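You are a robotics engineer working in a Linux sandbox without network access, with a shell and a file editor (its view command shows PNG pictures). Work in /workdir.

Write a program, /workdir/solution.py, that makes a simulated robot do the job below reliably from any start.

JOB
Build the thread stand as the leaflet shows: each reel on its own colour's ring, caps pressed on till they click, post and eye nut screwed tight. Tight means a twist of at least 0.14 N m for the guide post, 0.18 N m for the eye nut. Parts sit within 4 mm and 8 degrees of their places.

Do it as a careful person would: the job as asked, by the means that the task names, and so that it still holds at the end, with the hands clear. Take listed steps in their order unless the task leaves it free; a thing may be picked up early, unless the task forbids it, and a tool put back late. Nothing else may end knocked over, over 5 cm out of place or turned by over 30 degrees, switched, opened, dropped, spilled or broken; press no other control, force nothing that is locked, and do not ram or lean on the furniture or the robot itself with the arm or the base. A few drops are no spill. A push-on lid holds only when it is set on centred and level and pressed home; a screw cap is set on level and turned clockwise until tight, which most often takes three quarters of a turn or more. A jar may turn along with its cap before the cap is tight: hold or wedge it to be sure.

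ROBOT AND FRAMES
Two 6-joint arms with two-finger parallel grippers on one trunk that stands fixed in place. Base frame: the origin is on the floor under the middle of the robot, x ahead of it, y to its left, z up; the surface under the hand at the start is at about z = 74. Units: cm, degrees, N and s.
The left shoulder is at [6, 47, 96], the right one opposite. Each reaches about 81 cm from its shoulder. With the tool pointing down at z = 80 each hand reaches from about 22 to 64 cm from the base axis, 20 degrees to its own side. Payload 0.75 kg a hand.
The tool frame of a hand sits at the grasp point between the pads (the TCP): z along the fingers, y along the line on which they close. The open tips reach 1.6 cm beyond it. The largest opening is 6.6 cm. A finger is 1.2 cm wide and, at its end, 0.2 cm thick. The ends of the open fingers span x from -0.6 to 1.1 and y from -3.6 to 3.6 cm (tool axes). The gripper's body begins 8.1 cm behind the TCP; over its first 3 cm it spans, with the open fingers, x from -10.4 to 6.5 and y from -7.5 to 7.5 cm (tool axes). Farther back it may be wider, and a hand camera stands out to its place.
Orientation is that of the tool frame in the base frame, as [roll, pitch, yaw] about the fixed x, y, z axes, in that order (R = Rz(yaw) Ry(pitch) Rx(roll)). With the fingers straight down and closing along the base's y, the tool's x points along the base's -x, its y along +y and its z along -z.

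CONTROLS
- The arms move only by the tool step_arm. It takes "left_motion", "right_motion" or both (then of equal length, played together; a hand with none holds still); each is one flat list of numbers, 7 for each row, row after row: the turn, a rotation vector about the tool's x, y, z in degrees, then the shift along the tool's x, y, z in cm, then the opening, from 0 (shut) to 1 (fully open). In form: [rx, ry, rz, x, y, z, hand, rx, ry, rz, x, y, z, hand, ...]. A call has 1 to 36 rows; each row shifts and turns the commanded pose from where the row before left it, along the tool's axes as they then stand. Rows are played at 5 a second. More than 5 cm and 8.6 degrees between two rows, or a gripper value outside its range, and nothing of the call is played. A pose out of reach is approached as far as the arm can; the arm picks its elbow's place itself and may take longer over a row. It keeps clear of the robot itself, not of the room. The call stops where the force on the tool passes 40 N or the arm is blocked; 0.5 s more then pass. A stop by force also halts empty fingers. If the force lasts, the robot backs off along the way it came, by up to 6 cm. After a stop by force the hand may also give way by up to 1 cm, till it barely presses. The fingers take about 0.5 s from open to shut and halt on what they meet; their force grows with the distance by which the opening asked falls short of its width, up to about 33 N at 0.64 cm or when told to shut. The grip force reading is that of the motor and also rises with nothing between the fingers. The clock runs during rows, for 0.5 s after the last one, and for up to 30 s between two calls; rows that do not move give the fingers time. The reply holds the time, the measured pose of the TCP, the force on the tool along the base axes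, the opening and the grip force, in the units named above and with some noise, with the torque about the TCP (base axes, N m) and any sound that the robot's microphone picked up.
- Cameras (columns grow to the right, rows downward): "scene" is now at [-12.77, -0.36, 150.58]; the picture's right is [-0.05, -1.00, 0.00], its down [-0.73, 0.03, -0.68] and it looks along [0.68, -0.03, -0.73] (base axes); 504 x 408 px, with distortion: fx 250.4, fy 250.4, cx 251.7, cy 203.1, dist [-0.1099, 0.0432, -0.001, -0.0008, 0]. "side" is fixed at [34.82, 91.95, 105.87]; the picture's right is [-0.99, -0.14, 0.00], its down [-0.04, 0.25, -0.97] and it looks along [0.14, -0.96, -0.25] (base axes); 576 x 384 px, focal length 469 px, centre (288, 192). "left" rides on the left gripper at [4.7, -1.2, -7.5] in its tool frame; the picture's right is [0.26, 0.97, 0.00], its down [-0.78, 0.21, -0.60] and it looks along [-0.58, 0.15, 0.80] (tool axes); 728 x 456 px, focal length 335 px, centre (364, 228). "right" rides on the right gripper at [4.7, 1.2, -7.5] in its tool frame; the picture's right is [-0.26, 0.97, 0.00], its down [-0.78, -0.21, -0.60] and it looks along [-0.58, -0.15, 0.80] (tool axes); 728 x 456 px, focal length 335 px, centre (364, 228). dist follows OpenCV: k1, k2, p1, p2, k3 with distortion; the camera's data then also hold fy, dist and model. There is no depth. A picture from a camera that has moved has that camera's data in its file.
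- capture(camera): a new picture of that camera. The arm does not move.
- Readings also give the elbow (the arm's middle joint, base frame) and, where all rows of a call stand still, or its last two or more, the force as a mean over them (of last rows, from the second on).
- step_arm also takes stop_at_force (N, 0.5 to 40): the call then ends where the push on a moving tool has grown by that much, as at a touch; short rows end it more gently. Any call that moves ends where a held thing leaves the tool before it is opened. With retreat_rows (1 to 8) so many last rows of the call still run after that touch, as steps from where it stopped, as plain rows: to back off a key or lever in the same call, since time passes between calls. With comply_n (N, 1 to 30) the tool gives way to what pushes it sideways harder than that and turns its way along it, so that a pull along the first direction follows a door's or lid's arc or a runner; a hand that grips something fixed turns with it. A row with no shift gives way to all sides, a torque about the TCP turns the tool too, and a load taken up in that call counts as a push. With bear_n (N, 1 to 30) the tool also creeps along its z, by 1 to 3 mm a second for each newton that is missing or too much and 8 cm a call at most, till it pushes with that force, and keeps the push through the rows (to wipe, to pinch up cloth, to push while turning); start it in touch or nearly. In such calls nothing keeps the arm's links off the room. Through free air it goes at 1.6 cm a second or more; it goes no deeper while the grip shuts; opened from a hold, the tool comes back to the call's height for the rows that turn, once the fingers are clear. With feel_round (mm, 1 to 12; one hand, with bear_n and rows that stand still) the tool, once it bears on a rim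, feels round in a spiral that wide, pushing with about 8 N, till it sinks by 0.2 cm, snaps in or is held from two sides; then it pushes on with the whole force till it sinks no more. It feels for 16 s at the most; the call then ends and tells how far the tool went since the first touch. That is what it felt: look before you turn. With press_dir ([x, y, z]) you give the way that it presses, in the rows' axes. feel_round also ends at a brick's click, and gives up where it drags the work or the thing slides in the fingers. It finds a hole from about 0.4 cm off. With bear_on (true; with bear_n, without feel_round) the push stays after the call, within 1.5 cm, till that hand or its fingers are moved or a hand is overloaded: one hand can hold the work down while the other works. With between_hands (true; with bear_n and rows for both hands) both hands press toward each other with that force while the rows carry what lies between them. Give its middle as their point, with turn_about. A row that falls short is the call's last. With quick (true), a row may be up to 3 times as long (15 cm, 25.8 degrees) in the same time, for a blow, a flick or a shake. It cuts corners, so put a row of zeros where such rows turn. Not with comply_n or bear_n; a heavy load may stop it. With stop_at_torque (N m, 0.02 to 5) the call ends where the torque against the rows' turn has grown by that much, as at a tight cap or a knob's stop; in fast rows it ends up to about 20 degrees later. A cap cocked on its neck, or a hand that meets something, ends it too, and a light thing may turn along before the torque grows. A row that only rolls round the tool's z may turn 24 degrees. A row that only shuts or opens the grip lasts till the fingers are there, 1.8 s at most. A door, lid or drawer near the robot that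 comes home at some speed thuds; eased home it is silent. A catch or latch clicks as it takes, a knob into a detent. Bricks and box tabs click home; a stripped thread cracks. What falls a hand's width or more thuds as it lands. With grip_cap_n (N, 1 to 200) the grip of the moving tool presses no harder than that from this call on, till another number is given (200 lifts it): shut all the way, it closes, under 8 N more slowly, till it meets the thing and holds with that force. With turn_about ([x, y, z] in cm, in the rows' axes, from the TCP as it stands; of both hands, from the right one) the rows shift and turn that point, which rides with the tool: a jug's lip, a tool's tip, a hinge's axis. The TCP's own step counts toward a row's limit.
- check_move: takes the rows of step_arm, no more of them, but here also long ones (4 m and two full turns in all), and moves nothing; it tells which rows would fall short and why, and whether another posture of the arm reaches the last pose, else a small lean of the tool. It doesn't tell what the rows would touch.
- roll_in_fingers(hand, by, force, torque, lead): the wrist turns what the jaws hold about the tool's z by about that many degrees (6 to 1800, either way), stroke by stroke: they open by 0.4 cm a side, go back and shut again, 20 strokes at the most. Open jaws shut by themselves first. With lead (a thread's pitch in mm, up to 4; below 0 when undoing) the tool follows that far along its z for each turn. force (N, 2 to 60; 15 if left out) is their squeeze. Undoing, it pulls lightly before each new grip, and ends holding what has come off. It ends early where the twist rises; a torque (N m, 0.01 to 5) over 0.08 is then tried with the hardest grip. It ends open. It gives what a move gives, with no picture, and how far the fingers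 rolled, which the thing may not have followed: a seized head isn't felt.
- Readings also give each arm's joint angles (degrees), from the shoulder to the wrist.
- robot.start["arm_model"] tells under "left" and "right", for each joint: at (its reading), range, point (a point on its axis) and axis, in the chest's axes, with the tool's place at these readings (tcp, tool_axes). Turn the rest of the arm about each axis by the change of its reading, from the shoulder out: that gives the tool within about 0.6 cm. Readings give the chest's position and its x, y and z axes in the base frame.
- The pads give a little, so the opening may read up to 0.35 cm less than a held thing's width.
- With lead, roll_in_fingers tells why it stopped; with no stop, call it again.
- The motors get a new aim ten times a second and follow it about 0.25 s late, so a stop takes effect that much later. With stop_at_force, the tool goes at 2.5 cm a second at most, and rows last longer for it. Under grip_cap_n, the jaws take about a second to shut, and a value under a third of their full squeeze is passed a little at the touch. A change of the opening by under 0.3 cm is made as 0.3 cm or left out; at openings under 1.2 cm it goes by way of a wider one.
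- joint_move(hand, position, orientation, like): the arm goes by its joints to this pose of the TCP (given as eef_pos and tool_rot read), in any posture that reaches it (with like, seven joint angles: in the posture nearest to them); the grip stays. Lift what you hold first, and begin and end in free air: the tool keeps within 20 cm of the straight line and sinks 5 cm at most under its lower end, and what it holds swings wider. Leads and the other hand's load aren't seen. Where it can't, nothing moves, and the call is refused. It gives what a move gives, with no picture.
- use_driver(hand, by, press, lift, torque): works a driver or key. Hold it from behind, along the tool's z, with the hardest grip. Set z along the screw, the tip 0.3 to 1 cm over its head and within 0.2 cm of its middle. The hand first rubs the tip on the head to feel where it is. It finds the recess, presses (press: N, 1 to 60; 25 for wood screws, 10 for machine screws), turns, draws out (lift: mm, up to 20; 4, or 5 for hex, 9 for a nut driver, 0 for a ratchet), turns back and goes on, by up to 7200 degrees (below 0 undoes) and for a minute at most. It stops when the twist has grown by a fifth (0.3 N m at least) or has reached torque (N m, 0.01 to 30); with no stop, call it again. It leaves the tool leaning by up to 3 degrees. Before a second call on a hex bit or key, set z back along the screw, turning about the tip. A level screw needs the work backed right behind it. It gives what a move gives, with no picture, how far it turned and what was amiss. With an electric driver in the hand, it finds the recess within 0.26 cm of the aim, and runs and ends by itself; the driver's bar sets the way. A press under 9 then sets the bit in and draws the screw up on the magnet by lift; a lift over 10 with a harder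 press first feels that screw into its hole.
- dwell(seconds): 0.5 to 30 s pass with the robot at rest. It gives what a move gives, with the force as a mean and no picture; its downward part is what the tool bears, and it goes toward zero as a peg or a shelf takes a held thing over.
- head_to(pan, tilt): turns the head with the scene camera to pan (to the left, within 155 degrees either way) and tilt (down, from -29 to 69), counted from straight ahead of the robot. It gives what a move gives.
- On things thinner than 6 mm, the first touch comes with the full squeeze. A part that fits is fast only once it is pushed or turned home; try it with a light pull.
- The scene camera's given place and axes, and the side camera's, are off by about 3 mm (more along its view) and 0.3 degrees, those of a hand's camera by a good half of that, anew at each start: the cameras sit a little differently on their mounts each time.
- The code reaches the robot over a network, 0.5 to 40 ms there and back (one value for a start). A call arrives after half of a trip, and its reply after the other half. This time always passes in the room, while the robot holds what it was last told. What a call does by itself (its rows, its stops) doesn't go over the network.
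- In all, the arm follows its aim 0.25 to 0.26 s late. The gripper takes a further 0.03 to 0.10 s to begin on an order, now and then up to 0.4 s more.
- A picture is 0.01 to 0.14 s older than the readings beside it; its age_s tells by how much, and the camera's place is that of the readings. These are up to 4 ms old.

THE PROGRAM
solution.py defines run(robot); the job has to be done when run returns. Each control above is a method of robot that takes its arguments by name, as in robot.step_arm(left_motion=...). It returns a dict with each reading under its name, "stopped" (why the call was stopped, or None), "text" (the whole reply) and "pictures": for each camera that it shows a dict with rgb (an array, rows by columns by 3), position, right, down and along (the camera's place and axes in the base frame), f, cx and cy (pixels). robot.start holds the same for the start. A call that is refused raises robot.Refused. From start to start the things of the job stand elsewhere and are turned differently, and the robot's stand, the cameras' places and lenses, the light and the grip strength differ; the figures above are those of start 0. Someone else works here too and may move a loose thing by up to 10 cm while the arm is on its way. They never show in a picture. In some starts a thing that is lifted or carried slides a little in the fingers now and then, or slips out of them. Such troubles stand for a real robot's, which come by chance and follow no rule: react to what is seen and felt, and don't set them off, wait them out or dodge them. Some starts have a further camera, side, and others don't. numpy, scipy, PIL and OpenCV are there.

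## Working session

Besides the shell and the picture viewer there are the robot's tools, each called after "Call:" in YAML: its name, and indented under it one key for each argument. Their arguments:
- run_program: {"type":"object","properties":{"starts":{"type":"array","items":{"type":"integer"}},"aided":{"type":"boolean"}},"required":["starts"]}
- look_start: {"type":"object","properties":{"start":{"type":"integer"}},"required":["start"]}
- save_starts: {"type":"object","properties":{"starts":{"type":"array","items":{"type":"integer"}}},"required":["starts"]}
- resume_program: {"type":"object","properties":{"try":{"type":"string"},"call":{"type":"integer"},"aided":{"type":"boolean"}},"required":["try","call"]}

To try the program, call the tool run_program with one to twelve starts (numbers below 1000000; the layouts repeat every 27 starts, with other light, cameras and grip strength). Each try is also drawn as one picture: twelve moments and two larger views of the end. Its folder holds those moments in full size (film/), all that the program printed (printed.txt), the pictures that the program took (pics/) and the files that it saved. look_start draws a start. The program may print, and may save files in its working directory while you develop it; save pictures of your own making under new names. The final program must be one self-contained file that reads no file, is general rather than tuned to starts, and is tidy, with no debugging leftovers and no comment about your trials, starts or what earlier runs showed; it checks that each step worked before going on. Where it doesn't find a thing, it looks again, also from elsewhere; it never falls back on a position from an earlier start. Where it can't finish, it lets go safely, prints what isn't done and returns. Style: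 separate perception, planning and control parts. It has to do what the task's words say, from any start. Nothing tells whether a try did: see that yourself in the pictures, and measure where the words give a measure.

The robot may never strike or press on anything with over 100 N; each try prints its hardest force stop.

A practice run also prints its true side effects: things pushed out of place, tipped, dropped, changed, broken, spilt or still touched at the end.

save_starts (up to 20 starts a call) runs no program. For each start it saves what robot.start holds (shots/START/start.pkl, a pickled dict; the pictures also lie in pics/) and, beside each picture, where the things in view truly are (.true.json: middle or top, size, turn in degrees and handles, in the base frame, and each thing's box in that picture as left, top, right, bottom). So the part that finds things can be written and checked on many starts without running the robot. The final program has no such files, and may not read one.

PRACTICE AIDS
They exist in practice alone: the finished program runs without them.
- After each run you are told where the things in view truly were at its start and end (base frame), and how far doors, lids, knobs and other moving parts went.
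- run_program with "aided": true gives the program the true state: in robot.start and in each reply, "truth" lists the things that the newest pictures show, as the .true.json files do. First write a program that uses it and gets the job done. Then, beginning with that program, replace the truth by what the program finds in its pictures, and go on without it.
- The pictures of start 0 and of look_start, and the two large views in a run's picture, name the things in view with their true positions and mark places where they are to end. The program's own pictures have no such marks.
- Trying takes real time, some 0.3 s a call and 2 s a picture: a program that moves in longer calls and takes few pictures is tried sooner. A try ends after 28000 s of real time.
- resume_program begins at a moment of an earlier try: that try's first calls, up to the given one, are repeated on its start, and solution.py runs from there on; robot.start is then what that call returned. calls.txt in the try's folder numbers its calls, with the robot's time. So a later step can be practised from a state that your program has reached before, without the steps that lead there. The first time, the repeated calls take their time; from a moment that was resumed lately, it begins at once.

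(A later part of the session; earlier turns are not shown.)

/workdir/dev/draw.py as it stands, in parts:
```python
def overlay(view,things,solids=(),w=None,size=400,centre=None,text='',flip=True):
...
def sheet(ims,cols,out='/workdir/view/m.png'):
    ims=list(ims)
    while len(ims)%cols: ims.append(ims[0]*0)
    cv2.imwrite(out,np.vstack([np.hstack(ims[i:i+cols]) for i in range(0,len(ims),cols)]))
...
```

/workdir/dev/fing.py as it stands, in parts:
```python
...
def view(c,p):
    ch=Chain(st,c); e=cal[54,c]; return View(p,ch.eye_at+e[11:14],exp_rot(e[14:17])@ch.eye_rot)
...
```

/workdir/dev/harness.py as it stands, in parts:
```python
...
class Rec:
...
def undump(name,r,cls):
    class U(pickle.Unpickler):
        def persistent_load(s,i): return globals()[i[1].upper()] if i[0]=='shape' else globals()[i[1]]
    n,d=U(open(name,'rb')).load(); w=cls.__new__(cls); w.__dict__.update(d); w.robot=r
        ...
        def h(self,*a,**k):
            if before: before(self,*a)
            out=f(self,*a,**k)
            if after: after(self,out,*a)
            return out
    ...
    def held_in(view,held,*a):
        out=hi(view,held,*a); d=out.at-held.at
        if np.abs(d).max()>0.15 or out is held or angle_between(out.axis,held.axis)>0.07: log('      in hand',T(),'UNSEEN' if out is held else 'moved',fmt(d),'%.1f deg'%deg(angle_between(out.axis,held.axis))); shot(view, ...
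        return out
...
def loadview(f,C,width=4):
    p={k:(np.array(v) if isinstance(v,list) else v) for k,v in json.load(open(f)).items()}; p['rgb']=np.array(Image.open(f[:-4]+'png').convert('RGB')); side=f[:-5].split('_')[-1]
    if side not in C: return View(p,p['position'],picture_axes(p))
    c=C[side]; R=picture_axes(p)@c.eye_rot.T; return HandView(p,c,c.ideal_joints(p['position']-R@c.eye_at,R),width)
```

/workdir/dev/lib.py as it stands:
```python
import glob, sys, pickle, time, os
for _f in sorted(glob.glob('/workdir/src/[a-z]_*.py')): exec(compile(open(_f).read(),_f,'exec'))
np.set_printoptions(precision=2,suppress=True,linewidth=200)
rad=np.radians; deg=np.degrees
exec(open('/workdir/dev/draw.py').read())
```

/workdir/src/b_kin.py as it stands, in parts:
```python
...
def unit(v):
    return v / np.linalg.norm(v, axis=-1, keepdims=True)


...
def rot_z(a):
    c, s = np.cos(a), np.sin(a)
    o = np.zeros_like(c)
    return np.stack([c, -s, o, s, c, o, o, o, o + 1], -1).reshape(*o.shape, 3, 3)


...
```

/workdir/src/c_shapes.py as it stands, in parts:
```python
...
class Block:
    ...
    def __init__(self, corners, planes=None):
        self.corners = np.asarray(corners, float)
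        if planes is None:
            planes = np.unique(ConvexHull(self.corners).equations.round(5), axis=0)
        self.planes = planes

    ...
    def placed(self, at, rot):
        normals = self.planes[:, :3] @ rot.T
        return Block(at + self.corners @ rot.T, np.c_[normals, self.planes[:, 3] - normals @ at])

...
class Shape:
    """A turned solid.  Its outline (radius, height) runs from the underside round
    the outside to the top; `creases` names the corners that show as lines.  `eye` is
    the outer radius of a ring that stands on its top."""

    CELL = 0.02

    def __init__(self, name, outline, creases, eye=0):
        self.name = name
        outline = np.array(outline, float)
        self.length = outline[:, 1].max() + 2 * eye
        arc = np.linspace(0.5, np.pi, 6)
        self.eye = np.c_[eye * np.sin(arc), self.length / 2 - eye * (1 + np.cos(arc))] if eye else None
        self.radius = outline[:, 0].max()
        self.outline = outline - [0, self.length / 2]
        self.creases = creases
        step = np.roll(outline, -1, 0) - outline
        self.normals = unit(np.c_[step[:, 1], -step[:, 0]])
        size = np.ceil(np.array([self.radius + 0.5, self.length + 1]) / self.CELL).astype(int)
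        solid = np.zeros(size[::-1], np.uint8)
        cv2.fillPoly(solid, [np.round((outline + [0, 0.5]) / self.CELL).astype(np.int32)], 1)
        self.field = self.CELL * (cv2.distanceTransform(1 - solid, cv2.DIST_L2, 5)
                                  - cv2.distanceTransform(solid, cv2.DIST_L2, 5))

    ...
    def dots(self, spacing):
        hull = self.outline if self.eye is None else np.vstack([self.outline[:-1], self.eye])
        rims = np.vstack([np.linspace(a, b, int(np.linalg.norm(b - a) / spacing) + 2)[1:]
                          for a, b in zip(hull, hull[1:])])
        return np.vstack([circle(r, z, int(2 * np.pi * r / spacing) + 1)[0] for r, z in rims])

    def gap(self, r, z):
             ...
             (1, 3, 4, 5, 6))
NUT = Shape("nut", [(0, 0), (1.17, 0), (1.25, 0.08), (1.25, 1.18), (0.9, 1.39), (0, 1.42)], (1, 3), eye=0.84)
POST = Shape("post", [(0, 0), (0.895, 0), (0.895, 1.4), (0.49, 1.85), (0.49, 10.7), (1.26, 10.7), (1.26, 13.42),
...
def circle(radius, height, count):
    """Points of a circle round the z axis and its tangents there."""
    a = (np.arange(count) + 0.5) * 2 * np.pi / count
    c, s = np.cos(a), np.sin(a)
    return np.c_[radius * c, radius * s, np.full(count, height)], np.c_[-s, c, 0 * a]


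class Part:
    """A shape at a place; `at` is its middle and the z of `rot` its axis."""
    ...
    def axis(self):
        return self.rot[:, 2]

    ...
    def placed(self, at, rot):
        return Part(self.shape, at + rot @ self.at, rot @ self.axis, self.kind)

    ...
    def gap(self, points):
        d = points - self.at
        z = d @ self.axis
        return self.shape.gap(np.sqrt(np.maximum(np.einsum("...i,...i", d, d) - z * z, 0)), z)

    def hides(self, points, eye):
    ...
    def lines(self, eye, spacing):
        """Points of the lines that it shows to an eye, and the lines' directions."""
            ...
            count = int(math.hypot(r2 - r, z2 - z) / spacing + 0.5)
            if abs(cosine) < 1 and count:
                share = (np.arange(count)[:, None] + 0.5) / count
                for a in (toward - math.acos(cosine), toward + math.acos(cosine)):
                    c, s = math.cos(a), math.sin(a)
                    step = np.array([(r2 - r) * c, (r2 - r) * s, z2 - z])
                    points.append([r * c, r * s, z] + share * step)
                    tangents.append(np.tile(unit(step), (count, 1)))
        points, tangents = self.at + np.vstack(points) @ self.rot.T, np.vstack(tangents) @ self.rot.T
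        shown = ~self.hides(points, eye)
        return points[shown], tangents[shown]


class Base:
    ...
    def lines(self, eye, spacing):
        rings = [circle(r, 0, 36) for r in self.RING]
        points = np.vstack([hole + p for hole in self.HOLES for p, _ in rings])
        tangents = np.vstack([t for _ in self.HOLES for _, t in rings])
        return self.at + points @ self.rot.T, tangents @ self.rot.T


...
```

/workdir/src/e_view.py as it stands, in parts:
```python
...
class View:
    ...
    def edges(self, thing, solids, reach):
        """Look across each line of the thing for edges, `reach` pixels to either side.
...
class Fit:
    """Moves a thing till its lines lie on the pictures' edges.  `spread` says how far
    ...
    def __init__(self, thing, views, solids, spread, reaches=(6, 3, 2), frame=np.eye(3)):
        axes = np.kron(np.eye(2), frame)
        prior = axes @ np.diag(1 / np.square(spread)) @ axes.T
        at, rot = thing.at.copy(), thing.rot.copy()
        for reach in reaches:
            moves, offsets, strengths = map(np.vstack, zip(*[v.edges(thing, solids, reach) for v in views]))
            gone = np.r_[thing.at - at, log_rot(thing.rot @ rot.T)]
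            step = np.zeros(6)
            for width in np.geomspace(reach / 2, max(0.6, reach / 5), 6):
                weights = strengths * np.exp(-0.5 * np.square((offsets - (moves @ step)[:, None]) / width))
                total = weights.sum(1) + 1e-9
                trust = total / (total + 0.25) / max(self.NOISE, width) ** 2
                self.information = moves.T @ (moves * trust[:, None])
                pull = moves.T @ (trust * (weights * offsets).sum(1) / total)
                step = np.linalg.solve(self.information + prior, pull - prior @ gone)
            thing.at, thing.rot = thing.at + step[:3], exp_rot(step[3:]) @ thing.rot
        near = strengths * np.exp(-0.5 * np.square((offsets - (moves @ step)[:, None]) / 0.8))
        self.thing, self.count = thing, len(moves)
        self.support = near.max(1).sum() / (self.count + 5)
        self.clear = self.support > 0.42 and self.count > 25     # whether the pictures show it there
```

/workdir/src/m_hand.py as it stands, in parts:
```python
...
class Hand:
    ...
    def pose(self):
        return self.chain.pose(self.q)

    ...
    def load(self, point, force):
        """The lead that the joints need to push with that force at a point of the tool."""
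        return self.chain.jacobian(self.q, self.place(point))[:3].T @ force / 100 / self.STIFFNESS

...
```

```bash
cd /workdir; grep -n -B12 -A25 "doesn't reach" runs/019_start201/log.txt | cut -c1-200 | head -60; echo =====; sed -n '/#468/,/#835/p' runs/019_start204/log.txt | cut -c1-170 | head -90
```

```text
74-    held [0.40 -0.03 1.51] 11 w 2.37
75-#519 t881 enter cap on the silver reel lean 11
76-    #527 t893 hover r 0.09 t 0.01 z 0.60 | peck r -0.04 t -0.06 z -0.18   #537 step_arm None ['heard: snap']
77- | bear r -0.03 t -0.15 z -1.05 Fz 19 | end r -0.10 t -0.18 z -0.99 True
78-    seen cap on the silver reel 0.83/86 [-0.09 0.00 -0.06] 0.9
79-#542 t909 take cap left [36.14 28.44 74.94] [-0.02 0.32 0.95] lean 30 pitch -12 hold [0.28 0.00 1.43]
80-      in hand #555 t931 moved [0.04 -0.11 -0.35] 10.2 deg
81-    held [0.24 -0.11 1.12] -22 w 2.44
82-#555 t931 enter cap on the teal reel lean 22
83-      in hand #558 t937 moved [0.00 -0.01 -0.04] 5.1 deg
84-    #561 t941 hover r 0.04 t -0.03 z 0.51 | peck r -0.04 t -0.06 z -0.31   #567 step_arm None ['heard: snap']
85- | bear r 0.06 t 0.52 z -0.71 Fz 13 | end r 0.08 t 0.48 z -0.55 True
86:!!! Setback: the left hand doesn't reach there.
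87-#570 t951 recover [('left', 4.0, None), ('right', 4.0, None)]
88-#582 t977 study [48.10 -1.16 76.10] 2 + [] - [] missing ['cap']
89-#586 t993 study [47.83 -10.57 76.10] 2 + [] - [] missing ['cap']
90-#590 t1007 study [42.86 8.18 76.10] 2 + [] - [] missing ['cap']
91-#594 t1020 study [54.67 9.34 76.10] 2 + [] - [] missing ['cap']
92-#598 t1034 study [54.90 12.18 76.10] 2 + [] - [] missing ['cap']
93-#603 t1048 study [30.97 8.40 76.10] 2 + [] - [] missing ['cap']
94-#607 t1060 study [41.50 0.00 76.10] 2 + [] - [] missing ['cap']
95-#611 t1070 study [29.00 0.00 76.10] 2 + [] - [] missing ['cap']
96-#616 t1079 study [54.00 15.00 76.10] 2 + [] - [] missing ['cap']
97-#618 t1090 study [41.50 -15.00 76.10] 1 + [] - [] missing ['cap']
98-#622 t1101 study [29.00 -15.00 76.10] 2 + [] - [] missing ['cap']
99-#627 t1121 study [54.00 -30.00 76.10] 2 + [] - [] missing ['cap']
100-#631 t1133 study [66.50 -45.00 76.10] 2 + [] - [] missing ['cap']
101-#636 t1153 study [54.00 0.00 76.10] 2 + [] - [] missing ['cap']
102-#641 t1166 study [54.00 -15.00 76.10] 2 + [] - [] missing ['cap']
103-#643 t1174 study [29.00 -30.00 76.10] 1 + [('cap', [24.1, -26.5, 76.4], 74)] - [] missing []
104-#643 t1174 take cap right [24.15 -26.51 76.38] [-0.96 0.01 0.27] lean 15 pitch -90 hold [0.68 0.00 0.75]
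105-      follow_up cap 0.34/61 [0.43 -0.17 -1.15]
106-#649 t1191 study [24.15 -26.51 76.38] 2 + [] - [] missing ['cap']
107-!!! Setback: the cap wasn't where it had been.
108-#649 t1191 recover [('left', 4.0, None), ('right', 4.0, None)]
109-#661 t1219 study [48.20 -1.22 76.10] 2 + [] - [] missing ['cap']
110-#665 t1236 study [47.79 -10.59 76.10] 2 + [] - [] missing ['cap']
111-#670 t1247 study [36.40 -3.44 79.31] 2 + [] - [] missing ['cap']
=====
#468 t851 take cap right [42.16 -33.11 75.67] [-0.00 -0.00 1.00] lean 6 pitch 6 hold [0.37 0.00 1.27]
      in hand #480 t876 moved [0.00 -0.06 -0.00] 6.0 deg
    held [0.40 -0.06 1.31] 0 w 2.37
#480 t876 set_down [36.99 -20.85 75.65] [0.00 0.00 1.00] lean 1
    left [('cap', [36.9, -21.1, 75.6], 0)]
#488 t890 take cap right [44.76 -27.70 75.64] [0.00 0.00 1.00] lean 5 pitch 6 hold [0.37 0.00 1.27]
      in hand #498 t906 moved [0.02 -0.05 -0.03] 6.4 deg
    held [0.40 -0.05 1.24] 0 w 2.39
#498 t906 set_down [42.02 -27.82 75.65] [0.00 0.00 1.00] lean 1
    left [('cap', [41.9, -27.7, 75.6], 0)]
#506 t921 take cap right [41.92 -27.67 75.62] [-0.00 0.00 1.00] lean 6 pitch 6 hold [0.37 0.00 1.27]
      in hand #516 t937 moved [0.02 -0.06 -0.04] 6.2 deg
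    held [0.41 -0.06 1.20] 0 w 2.44
#516 t937 set_down [42.02 -27.82 75.65] [0.00 0.00 1.00] lean 0
    left [('cap', [41.8, -27.9, 75.6], 0)]
#524 t953 take cap right [41.75 -27.94 75.64] [-0.00 0.00 1.00] lean 5 pitch 6 hold [0.37 0.00 1.27]
      in hand #534 t968 moved [0.04 -0.06 0.00] 6.7 deg
    held [0.35 -0.06 1.27] 0 w 2.46
#534 t968 set_down [42.02 -27.82 75.65] [0.00 0.00 1.00] lean 1
    left [('cap', [41.9, -27.9, 75.6], 0)]
#542 t983 take cap right [36.93 -21.09 75.62] [0.00 -0.00 1.00] lean 5 pitch 6 hold [0.37 0.00 1.27]
      in hand #552 t999 moved [0.07 -0.04 0.27] 6.0 deg
    held [0.51 -0.04 1.60] 0 w 2.37
#552 t999 set_down [36.99 -20.85 75.65] [0.00 0.00 1.00] lean 1
    left [('cap', [36.8, -21.0, 75.6], 0)]
#560 t1016 take cap right [36.85 -20.97 75.63] [-0.00 0.00 1.00] lean 5 pitch 6 hold [0.37 0.00 1.27]
      in hand #571 t1036 moved [-0.05 -0.05 0.01] 6.6 deg
    held [0.32 -0.05 1.33] 0 w 2.44
#571 t1036 set_down [36.99 -20.85 75.65] [0.00 0.00 1.00] lean 1
    left [('cap', [37.0, -20.9, 75.6], 0)]
#579 t1050 take cap right [41.89 -27.85 75.60] [0.00 0.00 1.00] lean 5 pitch 6 hold [0.37 0.00 1.27]
      in hand #589 t1066 moved [0.02 -0.05 -0.03] 6.4 deg
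    held [0.45 -0.05 1.28] 0 w 2.39
#589 t1066 set_down [42.02 -27.82 75.65] [0.00 0.00 1.00] lean 0
    left [('cap', [42.0, -28.0, 75.6], 0)]
#597 t1081 take cap right [41.95 -27.96 75.61] [-0.00 0.00 1.00] lean 6 pitch 6 hold [0.37 0.00 1.27]
      in hand #608 t1099 moved [-0.01 -0.06 -0.01] 6.3 deg
    held [0.39 -0.06 1.24] 0 w 2.37
#608 t1099 set_down [42.02 -27.82 75.65] [0.00 0.00 1.00] lean 0
    left [('cap', [41.7, -27.9, 75.6], 0)]
#616 t1114 take cap right [41.73 -27.91 75.62] [-0.00 0.00 1.00] lean 5 pitch 6 hold [0.37 0.00 1.27]
      in hand #626 t1129 moved [-0.03 -0.06 -0.01] 6.6 deg
    held [0.30 -0.06 1.31] 0 w 2.44
#626 t1129 set_down [42.02 -27.82 75.65] [0.00 0.00 1.00] lean 0
    left [('cap', [41.8, -27.9, 75.6], 0)]
#634 t1144 take cap right [41.77 -27.89 75.60] [-0.00 0.00 1.00] lean 6 pitch 6 hold [0.37 0.00 1.27]
      in hand #643 t1159 moved [-0.03 -0.05 0.01] 6.7 deg
    held [0.26 -0.05 1.32] 0 w 2.45
#643 t1159 set_down [42.02 -27.82 75.65] [0.00 0.00 1.00] lean 0
    left [('cap', [41.9, -27.9, 75.6], 0)]
#651 t1174 take cap right [41.89 -27.93 75.61] [0.00 -0.00 1.00] lean 6 pitch 6 hold [0.37 0.00 1.27]
      in hand #660 t1188 moved [0.01 -0.05 0.00] 6.3 deg
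    held [0.28 -0.05 1.19] 0 w 2.45
#660 t1188 set_down [42.02 -27.82 75.65] [0.00 0.00 1.00] lean 0
    left [('cap', [41.9, -27.7, 75.6], 0)]
#668 t1203 take cap right [41.86 -27.75 75.59] [0.00 -0.00 1.00] lean 5 pitch 6 hold [0.37 0.00 1.27]
      in hand #679 t1220 moved [0.04 -0.05 -0.00] 6.3 deg
    held [0.43 -0.05 1.23] 0 w 2.37
#679 t1220 set_down [42.02 -27.82 75.65] [0.00 0.00 1.00] lean 0
    left [('cap', [41.8, -27.8, 75.6], 0)]
#687 t1235 take cap right [41.77 -27.83 75.61] [0.00 -0.00 1.00] lean 5 pitch 6 hold [0.37 0.00 1.27]
      in hand #699 t1253 moved [-0.00 -0.06 0.01] 6.6 deg
    held [0.38 -0.06 1.26] 0 w 2.44
#699 t1253 set_down [42.02 -27.82 75.65] [0.00 0.00 1.00] lean 0
    left [('cap', [41.7, -27.8, 75.6], 0)]
#707 t1268 take cap left [37.19 30.88 75.69] [0.00 -0.00 1.00] lean 5 pitch 6 hold [0.37 0.00 1.27]
    held [0.34 0.02 1.25] 6 w 2.46
#719 t1290 enter cap on the green reel lean 6
    #729 t1306 hover r 0.08 t 0.00 z 0.56 | peck r -0.00 t -0.04 z -0.26   #737 step_arm None ['heard: snap']
 | bear r -0.11 t -0.02 z -1.35 Fz 18 | end r -0.14 t -0.06 z -1.28 True
    seen cap on the green reel 0.76/93 [-0.13 0.06 0.03] 3.4
#742 t1319 take cap right [41.74 -27.83 75.59] [0.00 0.00 1.00] lean 0 pitch 0 hold [0.35 0.00 1.27]
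      in hand #755 t1345 moved [0.05 -0.03 -0.07] 5.6 deg
    held [0.36 -0.03 1.22] -4 w 2.46
#755 t1345 enter cap on the blue reel lean 5
    #762 t1356 hover r 0.02 t -0.05 z 0.34 | peck r -0.06 t -0.06 z -0.30   #770 step_arm None ['heard: snap']
 | bear r 0.03 t -0.18 z -1.32 Fz 16 | end r 0.08 t -0.19 z -1.13 True
    seen cap on the blue reel 0.77/100 [-0.07 -0.06 0.23] 3.0
#775 t1368 take cap right [36.98 -20.85 75.60] [0.00 -0.00 1.00] lean 6 pitch 6 hold [0.38 0.00 1.43]
      in hand #785 t1385 moved [0.02 -0.05 -0.04] 6.2 deg
    held [0.40 -0.05 1.43] 0 w 2.37
#785 t1385 enter cap on the teal reel lean 1
    #792 t1397 hover r 0.09 t 0.01 z 0.60 | peck r -0.07 t -0.05 z -0.53   #799 step_arm None ['heard: snap']
 | bear r -0.05 t -0.07 z -1.02 Fz 14 | end r -0.01 t -0.05 z -0.68 True
!!! Setback: the right hand doesn't reach there.
#802 t1408 recover [('left', 3.96, None), ('right', 3.98, None)]
#805 t1411 take cap left [55.15 36.39 74.72] [0.00 0.00 -1.00] lean 53 pitch -126 hold [0.75 0.00 1.04]
      in hand #817 t1442 moved [-0.23 0.05 0.41] 0.8 deg
    held [0.54 0.05 1.41] -126 w 2.37
#817 t1442 set_down [42.77 27.18 76.34] [0.50 0.87 0.00] lean 36
```

```bash
cd /workdir; ls runs/019_start200/*.jpg; ls runs/019_start200/pics | grep -E '^(7[0-9][0-9]|9[45][0-9])_' | tr '\n' ' '; python -c "
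import cv2
for s in (200,):
    im=cv2.imread(f'runs/019_start{s}/sheet0.jpg'); print(im.shape); cv2.imwrite('view/m.png',im[520:])"
```

```text
runs/019_start200/sheet0.jpg
runs/019_start200/sheet1.jpg
735_right.json 735_right.png 737_right.json 737_right.png 739_right.json 739_right.png 745_right.json 745_right.png 748_right.json 748_right.png 750_right.json 750_right.png 762_right.json 762_right.png 766_right.json 766_right.png 769_right.json 769_right.png 771_right.json 771_right.png 778_right.json 778_right.png 780_right.json 780_right.png 786_right.json 786_right.png 788_right.json 788_right.png 791_right.json 791_right.png 796_right.json 796_right.png 798_right.json 798_right.png 943_right.json 943_right.png 952_right.json 952_right.png 958_right.json 958_right.png (1300, 1560, 3)
```

View /workdir/view/m.png

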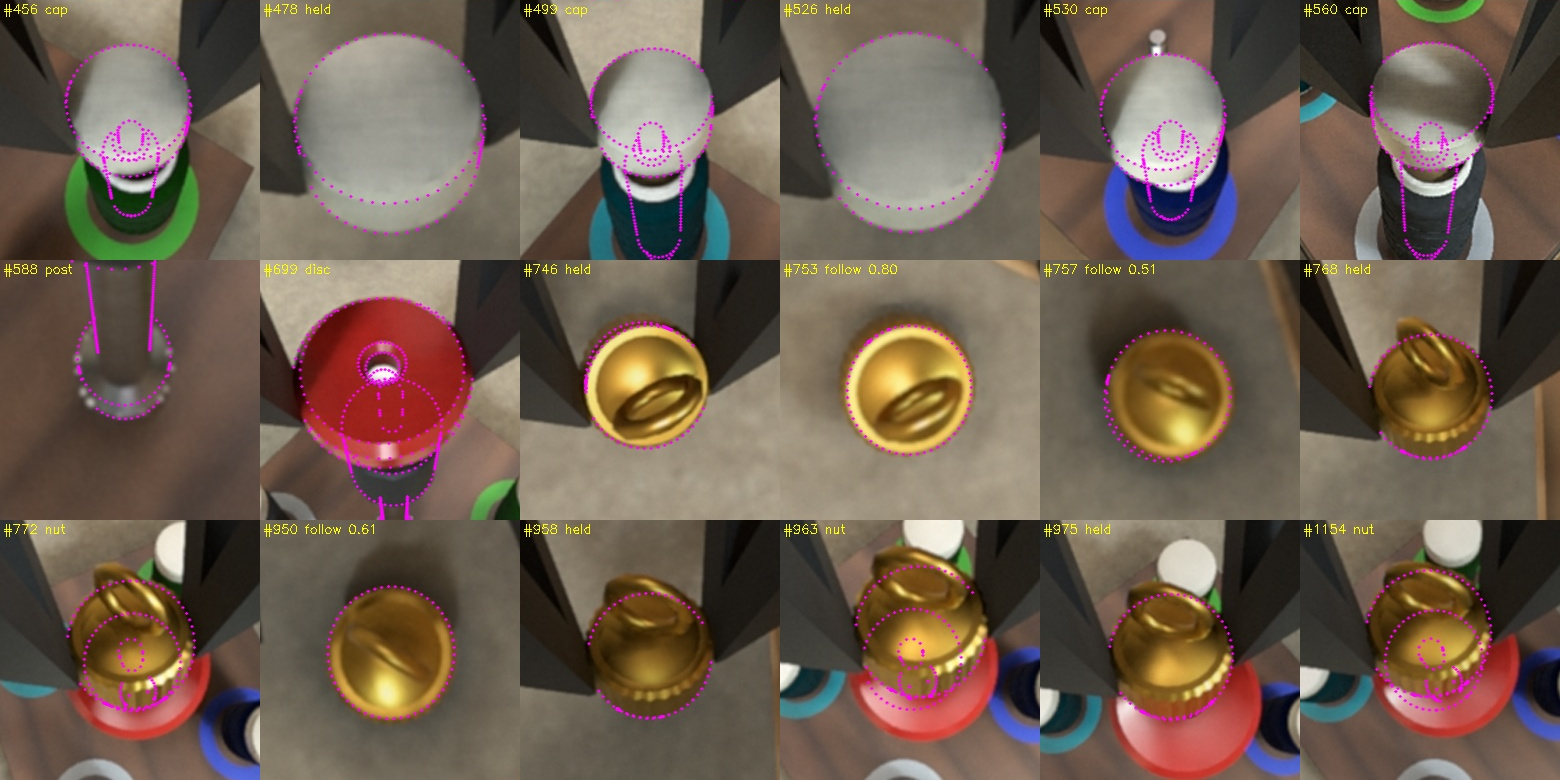

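```bash
cd /workdir; cat > dev/n1.py <<'EOF'
exec(open('/workdir/dev/harness.py').read())
def W(run,n): return undump(f'/workdir/runs/{run}/at_{n}.pkl',None,Job)
def views(run,w,lo,hi,width=2.4):
    C={h.side:h.chain for h in w.hands}
    return [(int(os.path.basename(f).split('_')[0]),loadview(f,C,width)) for f in sorted(glob.glob(f'/workdir/runs/{run}/pics/*.json'),key=lambda f:int(os.path.basename(f).split('_')[0])) if lo<=int(os.path.basename(f).split('_')[0])<=hi and 'scene' not in f]
def crop(v,c,w=2.0,size=390,text=''): return overlay(v,[],centre=c,w=int(w*335/np.linalg.norm(c-v.at)),size=size,text=text)
if __name__=='__main__':
  ims=[]
  for run,n,lo,hi in (('019_start202',860,860,892),('019_start203',790,790,824),('019_start200',715,715,746)):
    w=W(run,n)
    for k,v in views(run,w,lo,hi):
        p,R=v.chain.pose(v.q); ims.append((run,k,v,p+R@V(0.3,0,0.7)))
  print([(r[-3:],k) for r,k,_,_ in ims])
  want=[('202',870),('202',889),('203',800),('203',822),('200',727),('200',744),('200',741),('203',797)]
  sel=[min([i for i in ims if i[0][-3:]==a],key=lambda i:abs(i[1]-b)) for a,b in want]
  sheet([crop(v,c,2.4,text='%s %d'%(r[-3:],k)) for r,k,v,c in sel],4)
EOF
python dev/n1.py
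```

```text
Traceback (most recent call last):
  File "/workdir/dev/n1.py", line 10, in <module>
    w=W(run,n)
  File "/workdir/dev/n1.py", line 2, in W
    def W(run,n): return undump(f'/workdir/runs/{run}/at_{n}.pkl',None,Job)
                         ~~~~~~^^^^^^^^^^^^^^^^^^^^^^^^^^^^^^^^^^^^^^^^^^^^
  File "<string>", line 32, in undump
  File "<string>", line 31, in persistent_load
KeyError: 'PCG64'
```

```bash
cd /workdir; sed -i "s/else globals()\[i\[1\]\]/else globals().get(i[1]) or getattr(np.random,i[1])/" dev/harness.py; python dev/n1.py
```

```text
[('202', 861), ('202', 864), ('202', 866), ('202', 872), ('202', 874), ('202', 876), ('202', 884), ('202', 888), ('203', 790), ('203', 797), ('203', 800), ('203', 802), ('203', 814), ('203', 818), ('200', 735), ('200', 737), ('200', 739), ('200', 745)]
```

```bash
cd /workdir; grep capture runs/019_start202/calls.txt | awk '{print $1}' | tr '\n' ' ' | cut -c1-900; echo; ls runs/019_start202/pics/*.png | sed 's/.*\///;s/_.*//' | sort -n | tr '\n' ' ' | cut -c1-900; cat runs/019_start202/pics/861_right.json
```

```text
4 6 8 10 12 14 16 19 21 24 27 29 31 33 35 38 40 42 44 47 49 51 53 55 57 59 61 63 65 68 71 73 76 78 85 87 93 96 98 104 106 112 116 141 143 147 149 154 157 159 170 188 192 194 196 204 206 208 223 227 230 232 234 236 245 247 254 256 258 264 267 269 282 294 307 320 333 337 339 341 345 347 349 361 375 379 381 383 385 387 391 393 395 412 416 420 422 431 434 436 451 455 460 462 469 471 473 490 494 497 499 506 508 510 526 530 534 536 541 543 545 561 565 567 571 574 576 596 598 600 603 605 613 615 617 629 633 635 642 645 647 661 676 680 682 689 691 693 702 707 710 809 812 814 820 822 824 832 836 841 856 860 862 864 870 872 878 880 882 889 891 893 906 910 922 926 932 941 946 959 967 974 983 996 1003 1011 1020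 1029 1036 1045 1053 1065 1072 1085 1087 1095 1108 1119 1123 1125 1372 1374 1376 1381 1426 

000 000 000 000 005 008 010 013 015 018 020 024 026 031 036 039 041 044 046 050 053 056 059 063 065 067 070 072 075 077 080 082 085 088 092 094 098 100 108 110 116 120 122 128 131 137 142 169 171 175 178 183 186 188 200 219 223 225 227 236 238 240 256 260 263 265 267 269 279 281 288 290 292 299 302 304 317 330 343 357 370 375 377 379 383 385 387 399 414 418 420 422 424 426 430 433 435 452 456 460 463 472 475 477 492 497 502 504 511 513 515 533 537 540 542 549 551 553 570 574 578 580 585 588 590 606 610 612 616 619 621 642 644 646 649 651 659 662 664 676 680 682 689 692 694 709 724 728 730 737 739 741 751 756 759 861 864 866 872 874 876 884 888 893 908 912 915 917 923 925 931 933 935 942 944 946 959 963 976 980 986 995 1000 1013 1021 1028 1037 1051 1058 1066 1075 1084 1091 1100 1108 1121 1128 1141 1143 1151 1164 1175 1179 1181 1432 1434 1436 1441 1486 
{"position": [32.02, -4.05, 104.34], "right": [-0.2199, 0.9752, -0.0263], "down": [0.7862, 0.1931, 0.5871], "along": [0.5776, 0.1084, -0.8091], "f": 335.3, "cx": 364.0, "cy": 228.0, "age_s": 0.085}
```

```bash
cd /workdir; python - <<'EOF'
s=open('/workdir/dev/n1.py').read()
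a=s.index('def views'); b=s.index('def crop')
s=s[:a]+'''def views(run,w,lo,hi,width=2.4):
    C={h.side:h.chain for h in w.hands}; ns=[int(l.split()[0]) for l in open(f'/workdir/runs/{run}/calls.txt') if 'capture' in l]
    fs=sorted([f for f in glob.glob(f'/workdir/runs/{run}/pics/*.json') if '/000_' not in f and 'true' not in f],key=lambda f:int(os.path.basename(f).split('_')[0]))
    return [(n,loadview(f,C,width)) for n,f in zip(ns[-len(fs):],fs) if lo<=n<=hi]
'''+s[b:]
s=s.replace("want=[('202',870),('202',889),('203',800),('203',822),('200',727),('200',744),('200',741),('203',797)]","want=[('202',870),('202',889),('203',800),('203',822),('200',727),('200',744),('202',864),('203',794)]")
open('/workdir/dev/n1.py','w').write(s)
EOF
python dev/n1.py
```

```text
[('202', 860), ('202', 862), ('202', 864), ('202', 870), ('202', 872), ('202', 878), ('202', 880), ('202', 882), ('202', 889), ('202', 891), ('203', 790), ('203', 793), ('203', 795), ('203', 800), ('203', 803), ('203', 809), ('203', 811), ('203', 813), ('203', 822), ('203', 824), ('200', 715), ('200', 718), ('200', 720), ('200', 727), ('200', 729), ('200', 735), ('200', 737), ('200', 739), ('200', 744), ('200', 746)]
```

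View /workdir/view/m.png

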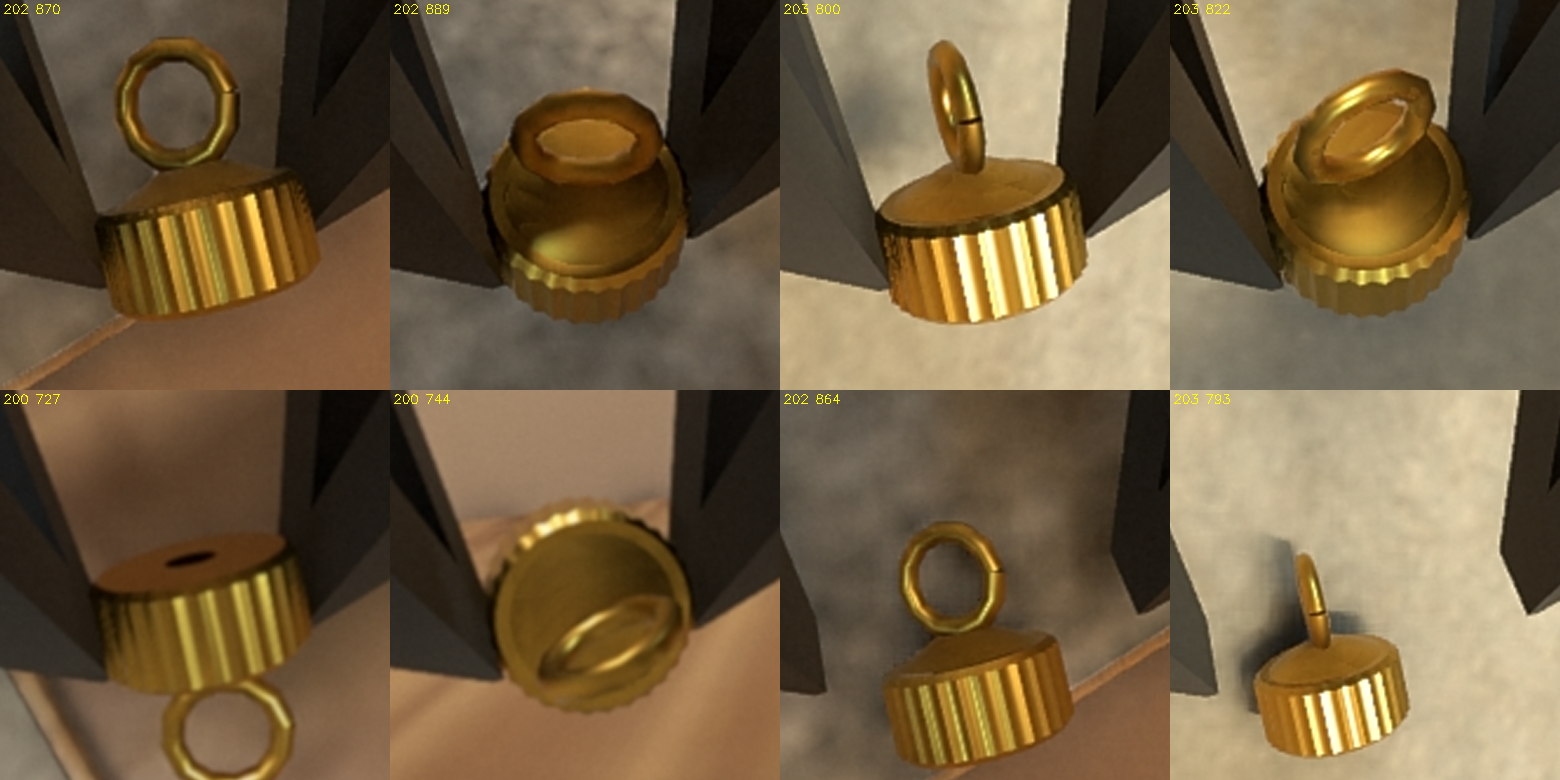

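```bash
cd /workdir; python - <<'EOF'
def sub(f,a,b,c=1):
    s=open(f).read(); assert a in s,(f,a); open(f,'w').write(s.replace(a,b,c))
sub('src/c_shapes.py','''the outside to the top; `creases` names the corners that show as lines.  `eye` is
    the outer radius of a ring that stands on its top."""''','''the outside to the top; `creases` names the corners that show as lines.  `ring` gives
    the middle's height, the radius and the wire's radius of a ring that stands on its top."""''')
sub('src/c_shapes.py','''    def __init__(self, name, outline, creases, eye=0):
        self.name = name
        outline = np.array(outline, float)
        self.length = outline[:, 1].max() + 2 * eye
        arc = np.linspace(0.5, np.pi, 6)
        self.eye = np.c_[eye * np.sin(arc), self.length / 2 - eye * (1 + np.cos(arc))] if eye else None
''','''    def __init__(self, name, outline, creases, ring=None):
        self.name = name
        outline = np.array(outline, float)
        self.length = sum(ring) if ring else outline[:, 1].max()
        self.ring = ring and (ring[0] - self.length / 2, *ring[1:])
''')
sub('src/c_shapes.py','''        hull = self.outline if self.eye is None else np.vstack([self.outline[:-1], self.eye])
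''','''        hull = self.outline
        if self.ring:
            arc = np.linspace(0.5, np.pi, 6)
            hull = np.vstack([hull[:-1], [0, self.ring[0]] + sum(self.ring[1:]) * np.c_[np.sin(arc), -np.cos(arc)]])
''')
sub('src/c_shapes.py','''NUT = Shape("nut", [(0, 0), (1.17, 0), (1.25, 0.08), (1.25, 1.18), (0.9, 1.39), (0, 1.42)], (1, 3), eye=0.84)''',
'''NUT = Shape("nut", [(0, 0), (1.17, 0), (1.23, 0.06), (1.23, 1.12), (1.12, 1.25), (1.0, 1.25), (0.55, 1.47), (0, 1.56)],
            (1, 3, 4, 5), ring=(2.32, 0.66, 0.12))''')
sub('src/c_shapes.py','''        d = points - self.at
        z = d @ self.axis
        return self.shape.gap(np.sqrt(np.maximum(np.einsum("...i,...i", d, d) - z * z, 0)), z)
''','''        x, y, z = np.moveaxis((points - self.at) @ self.rot, -1, 0)
        gap = self.shape.gap(np.hypot(x, y), z)
        if self.shape.ring:
            height, radius, wire = self.shape.ring
            gap = np.minimum(gap, np.hypot(np.hypot(x, z - height) - radius, y) - wire)
        return gap
''')
sub('src/c_shapes.py','''        points, tangents = self.at + np.vstack(points) @ self.rot.T, np.vstack(tangents) @ self.rot.T
''','''        if shape.ring:
            height, radius, wire = shape.ring
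            p, t = (v[:, [0, 2, 1]] for v in circle(radius, 0, int(np.clip(2 * np.pi * radius / spacing, 8, 24))))
            p[:, 2] += height
            points += [p + sign * wire * unit(np.cross(t, e - p)) for sign in (1, -1)]
            tangents += [t, t]
        points, tangents = self.at + np.vstack(points) @ self.rot.T, np.vstack(tangents) @ self.rot.T
''')
sub('src/e_view.py','''        at, rot = thing.at.copy(), thing.rot.copy()
        for reach in reaches:
''','''        at, rot = thing.at.copy(), thing.rot.copy()
        for reach in reaches:
            if isinstance(thing, Part) and thing.shape.ring:
                spin = self.best_spin(thing, views, solids, reach)
                thing.rot, rot = thing.rot @ spin, rot @ spin
''')
sub('src/e_view.py','''        self.clear = self.support > 0.42 and self.count > 25     # whether the pictures show it there
''','''        self.clear = self.support > 0.42 and self.count > 25     # whether the pictures show it there

    @staticmethod
    def best_spin(part, views, solids, reach):
        """The turn about its axis that lays a part's ring best on the edges."""
        def support(spin):
            turned = copy.copy(part)
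            turned.rot = part.rot @ spin
            _, offsets, strengths = map(np.vstack, zip(*[view.edges(turned, solids, reach) for view in views]))
            return (strengths * np.exp(-0.5 * np.square(offsets / (0.5 + reach / 4)))).max(1).sum() / (len(offsets) + 5)

        return max(rot_z(np.radians(np.arange(-90, 90, 15) if reach > 3 else [-6, 0, 6])), key=support)
''')
EOF
cat > dev/n2.py <<'EOF'
exec(open('/workdir/dev/n1.py').read().split("if __name__")[0])
CASES=[('019_start202',860,870,(0.02,0.27,56)),('019_start202',860,889,(0.29,0.29,0)),('019_start203',790,800,(-0.21,0.82,47)),('019_start203',790,822,(0.22,0.23,0)),('019_start200',715,727,(1.03,1.84,-132)),('019_start200',715,744,(0.8,0.65,-41)),('019_start200',715,768,(0.35,0.5,0)),('019_start200',715,958,(0.35,0.5,0))]
DATA=[]
for run,n,k,(x,z,pi) in CASES:
    v=views(run,W(run,n),k,k)[0][1]; DATA.append((v,V(x,0,z),V(-math.sin(rad(pi)),0,-math.cos(rad(pi)))))
if __name__=='__main__':
  ims=[]
  for v,at,ax in DATA:
    t0=time.time(); h=held_in(v,Part(NUT,at,ax,'nut'),0.15); p,R=v.chain.pose(v.q); part=h.placed(p,R); f=Fit(part,[v],[],[.05]*3+[.02]*3,(5,3,2),R)
    print(h.at-at,'%.1f'%deg(math.atan2(-h.axis[0],-h.axis[2])),'%.2f'%f.support,'%.1fs'%(time.time()-t0)); ims.append(overlay(v,[part],size=390,text='%.2f'%f.support))
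  sheet(ims,4)
EOF
python dev/n2.py
```

```text
[-0.12 -0.03  0.39] 57.3 0.58 0.3s
[ 0.05  0.   -0.11] -0.9 0.61 0.4s
[ 0.   -0.03  0.01] 42.8 0.57 0.3s
[ 0.09  0.02 -0.23] -1.7 0.59 0.3s
[ 0.08 -0.03 -0.14] -132.8 0.51 3.8s
[ 0.04 -0.01 -0.09] -38.6 0.43 4.6s
[-0.04  0.03 -0.23] -2.2 0.48 4.5s
[-0.    0.   -0.18] -1.6 0.47 4.5s
```

View /workdir/view/m.png

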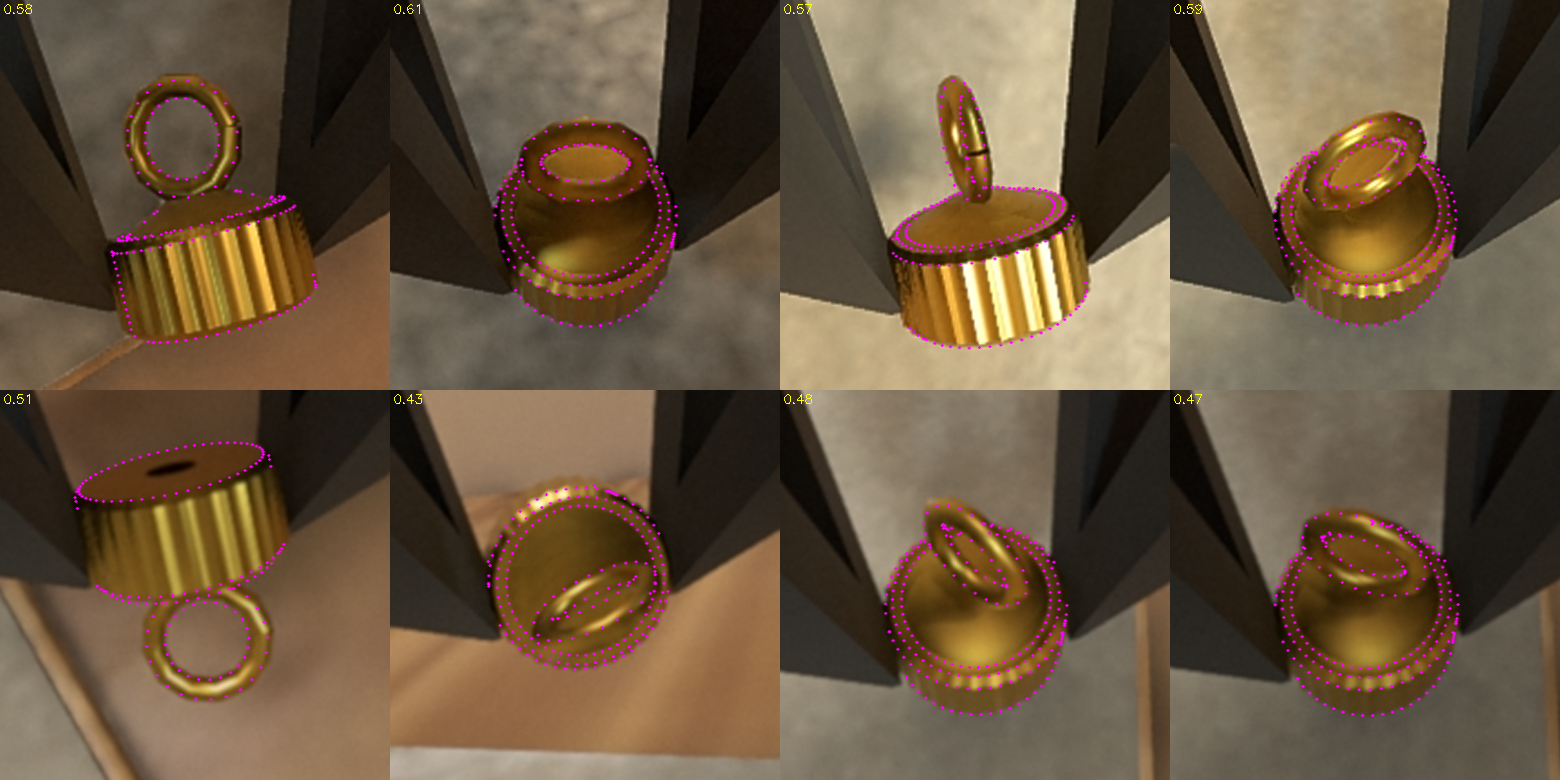

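```bash
cd /workdir; grep -h -A8 '"eye nut"' shots/17/pics/000_scene.true.json | tr -d ' \n' | cut -c1-200; python - <<'EOF'
import json
for t in json.load(open('/workdir/shots/17/pics/000_scene.true.json'))['things']:
    if t['name'] in('eye nut','reel cap','tension disc','guide post'): print(t['name'],t['centre'],t['size'],t.get('tilt'))
EOF
cat > dev/n3.py <<'EOF'
exec(open('/workdir/dev/n2.py').read().split("if __name__")[0])
P=dict(r=1.24,rb=1.17,zb=0.06,z1=1.12,r2=1.12,z2=1.25,r3=1.0,rd=0.55,zd=1.47,rr=0.65,w=0.14)
def mk(P): return Shape('nut',[(0,0),(P['rb'],0),(P['r'],P['zb']),(P['r'],P['z1']),(P['r2'],P['z2']),(P['r3'],P['z2']),(P['rd'],P['zd']),(0,1.56)],(1,3,4,5),ring=(3.1-P['rr']-P['w'],P['rr'],P['w']))
PARTS=[]
for v,at,ax in DATA:
    p,R=v.chain.pose(v.q); part=held_in(v,Part(NUT,at,ax,'nut'),0.15).placed(p,R); Fit(part,[v],[],[.05]*3+[.02]*3,(5,3,2),R); PARTS.append((v,part))
def score(P,keep=False):
    S=mk(P); t=[]
    for i,(v,part) in enumerate(PARTS):
        c=copy.copy(part); c.shape=S; t.append(Fit(c,[v],[],[.2]*3+[.05]*3,(3,2,2)).support)
        if keep: PARTS[i]=(v,c)
    return np.mean(t)
best=score(P,True)
for step in (0.04,0.03,0.02,0.015,0.01):
    for k in P:
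        if k=='r': continue
        for d in (step,-step):
            Q=dict(P); Q[k]=round(Q[k]+d,3)
            if Q['rb']>=Q['r'] or Q['zb']<=0: continue
            s=score(Q)
            if s>best+0.001: best,P=s,Q; best=score(P,True); break
    print('%.3f'%best,P)
for (v,part),(_,at,ax) in zip(PARTS,DATA):
    p,R=v.chain.pose(v.q); h=part.placed(-R.T@p,R.T); print(h.at,h.at-at,'%.1f'%deg(math.atan2(-h.axis[0],-h.axis[2])))
sheet([overlay(v,[p],size=390) for v,p in PARTS],4)
EOF
python dev/n3.py
```

```text
{"time_s":0.0,"things":[{"name":"threadstandbase","centre":[46.0,3.8,77.2],"size":[15.0,15.0,4.3],"yaw":-176.0,"tilt":0,"foot_top_z":[75.1,79.4],"box":[226,207,272,247]},{"name":"spindle","centre":[51
tension disc [53.8, -23.3, 75.5] [3.7, 3.7, 0.9] 0
reel cap [41.9, 22.0, 75.7] [2.6, 2.5, 1.2] 0
reel cap [51.9, 38.2, 75.2] [2.6, 2.5, 1.2] 35
reel cap [47.0, -9.9, 75.7] [2.6, 2.5, 1.2] 0
reel cap [50.4, -36.6, 74.6] [2.6, 2.5, 1.2] 0
guide post [51.5, -11.5, 82.7] [2.6, 2.6, 15.2] 0
eye nut [44.6, -35.1, 75.6] [2.5, 2.5, 3.1] 0Traceback (most recent call last):
  File "/workdir/dev/n3.py", line 1, in <module>
    exec(open('/workdir/dev/n2.py').read().split("if __name__")[0])
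    ~~~~^^^^^^^^^^^^^^^^^^^^^^^^^^^^^^^^^^^^^^^^^^^^^^^^^^^^^^^^^^^
  File "<string>", line 1
    exec(open('/workdir/dev/n1.py').read().split("
                                                 ^
SyntaxError: unterminated string literal (detected at line 1)
```

```bash
cd /workdir; python - <<'EOF'
s=open('/workdir/dev/n1.py').read(); open('/workdir/dev/past.py','w').write(s[:s.index("if __name__")])
s=open('/workdir/dev/n2.py').read().split('\n',1)[1]; s=s[:s.index("if __name__")]
t=open('/workdir/dev/n3.py').read().split('\n',1)[1]
open('/workdir/dev/n3.py','w').write("exec(open('/workdir/dev/past.py').read())\n"+s+t)
EOF
python dev/n3.py
```

```text
0.599 {'r': 1.24, 'rb': 1.17, 'zb': 0.1, 'z1': 1.16, 'r2': 1.16, 'z2': 1.25, 'r3': 1.0, 'rd': 0.55, 'zd': 1.51, 'rr': 0.69, 'w': 0.14}
0.626 {'r': 1.24, 'rb': 1.2, 'zb': 0.13, 'z1': 1.13, 'r2': 1.16, 'z2': 1.25, 'r3': 1.0, 'rd': 0.52, 'zd': 1.51, 'rr': 0.69, 'w': 0.14}
0.632 {'r': 1.24, 'rb': 1.18, 'zb': 0.11, 'z1': 1.13, 'r2': 1.16, 'z2': 1.25, 'r3': 1.0, 'rd': 0.52, 'zd': 1.51, 'rr': 0.69, 'w': 0.14}
0.633 {'r': 1.24, 'rb': 1.18, 'zb': 0.11, 'z1': 1.13, 'r2': 1.16, 'z2': 1.25, 'r3': 1.0, 'rd': 0.52, 'zd': 1.495, 'rr': 0.69, 'w': 0.14}
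0.635 {'r': 1.24, 'rb': 1.17, 'zb': 0.11, 'z1': 1.13, 'r2': 1.16, 'z2': 1.25, 'r3': 1.0, 'rd': 0.52, 'zd': 1.495, 'rr': 0.69, 'w': 0.14}
[-0.15 -0.08  0.83] [-0.17 -0.08  0.56] 58.8
[ 0.27 -0.02  0.29] [-0.02 -0.02 -0.  ] 0.1
[-0.22 -0.05  0.89] [-0.01 -0.05  0.07] 43.0
[ 0.24 -0.01  0.12] [ 0.02 -0.01 -0.11] 0.2
[ 1.13 -0.03  1.66] [ 0.1  -0.03 -0.18] -132.4
[ 0.94 -0.01  0.49] [ 0.14 -0.01 -0.16] -44.1
[ 0.26 -0.02  0.31] [-0.09 -0.02 -0.19] -0.0
[ 0.28 -0.02  0.42] [-0.07 -0.02 -0.08] 0.0
```

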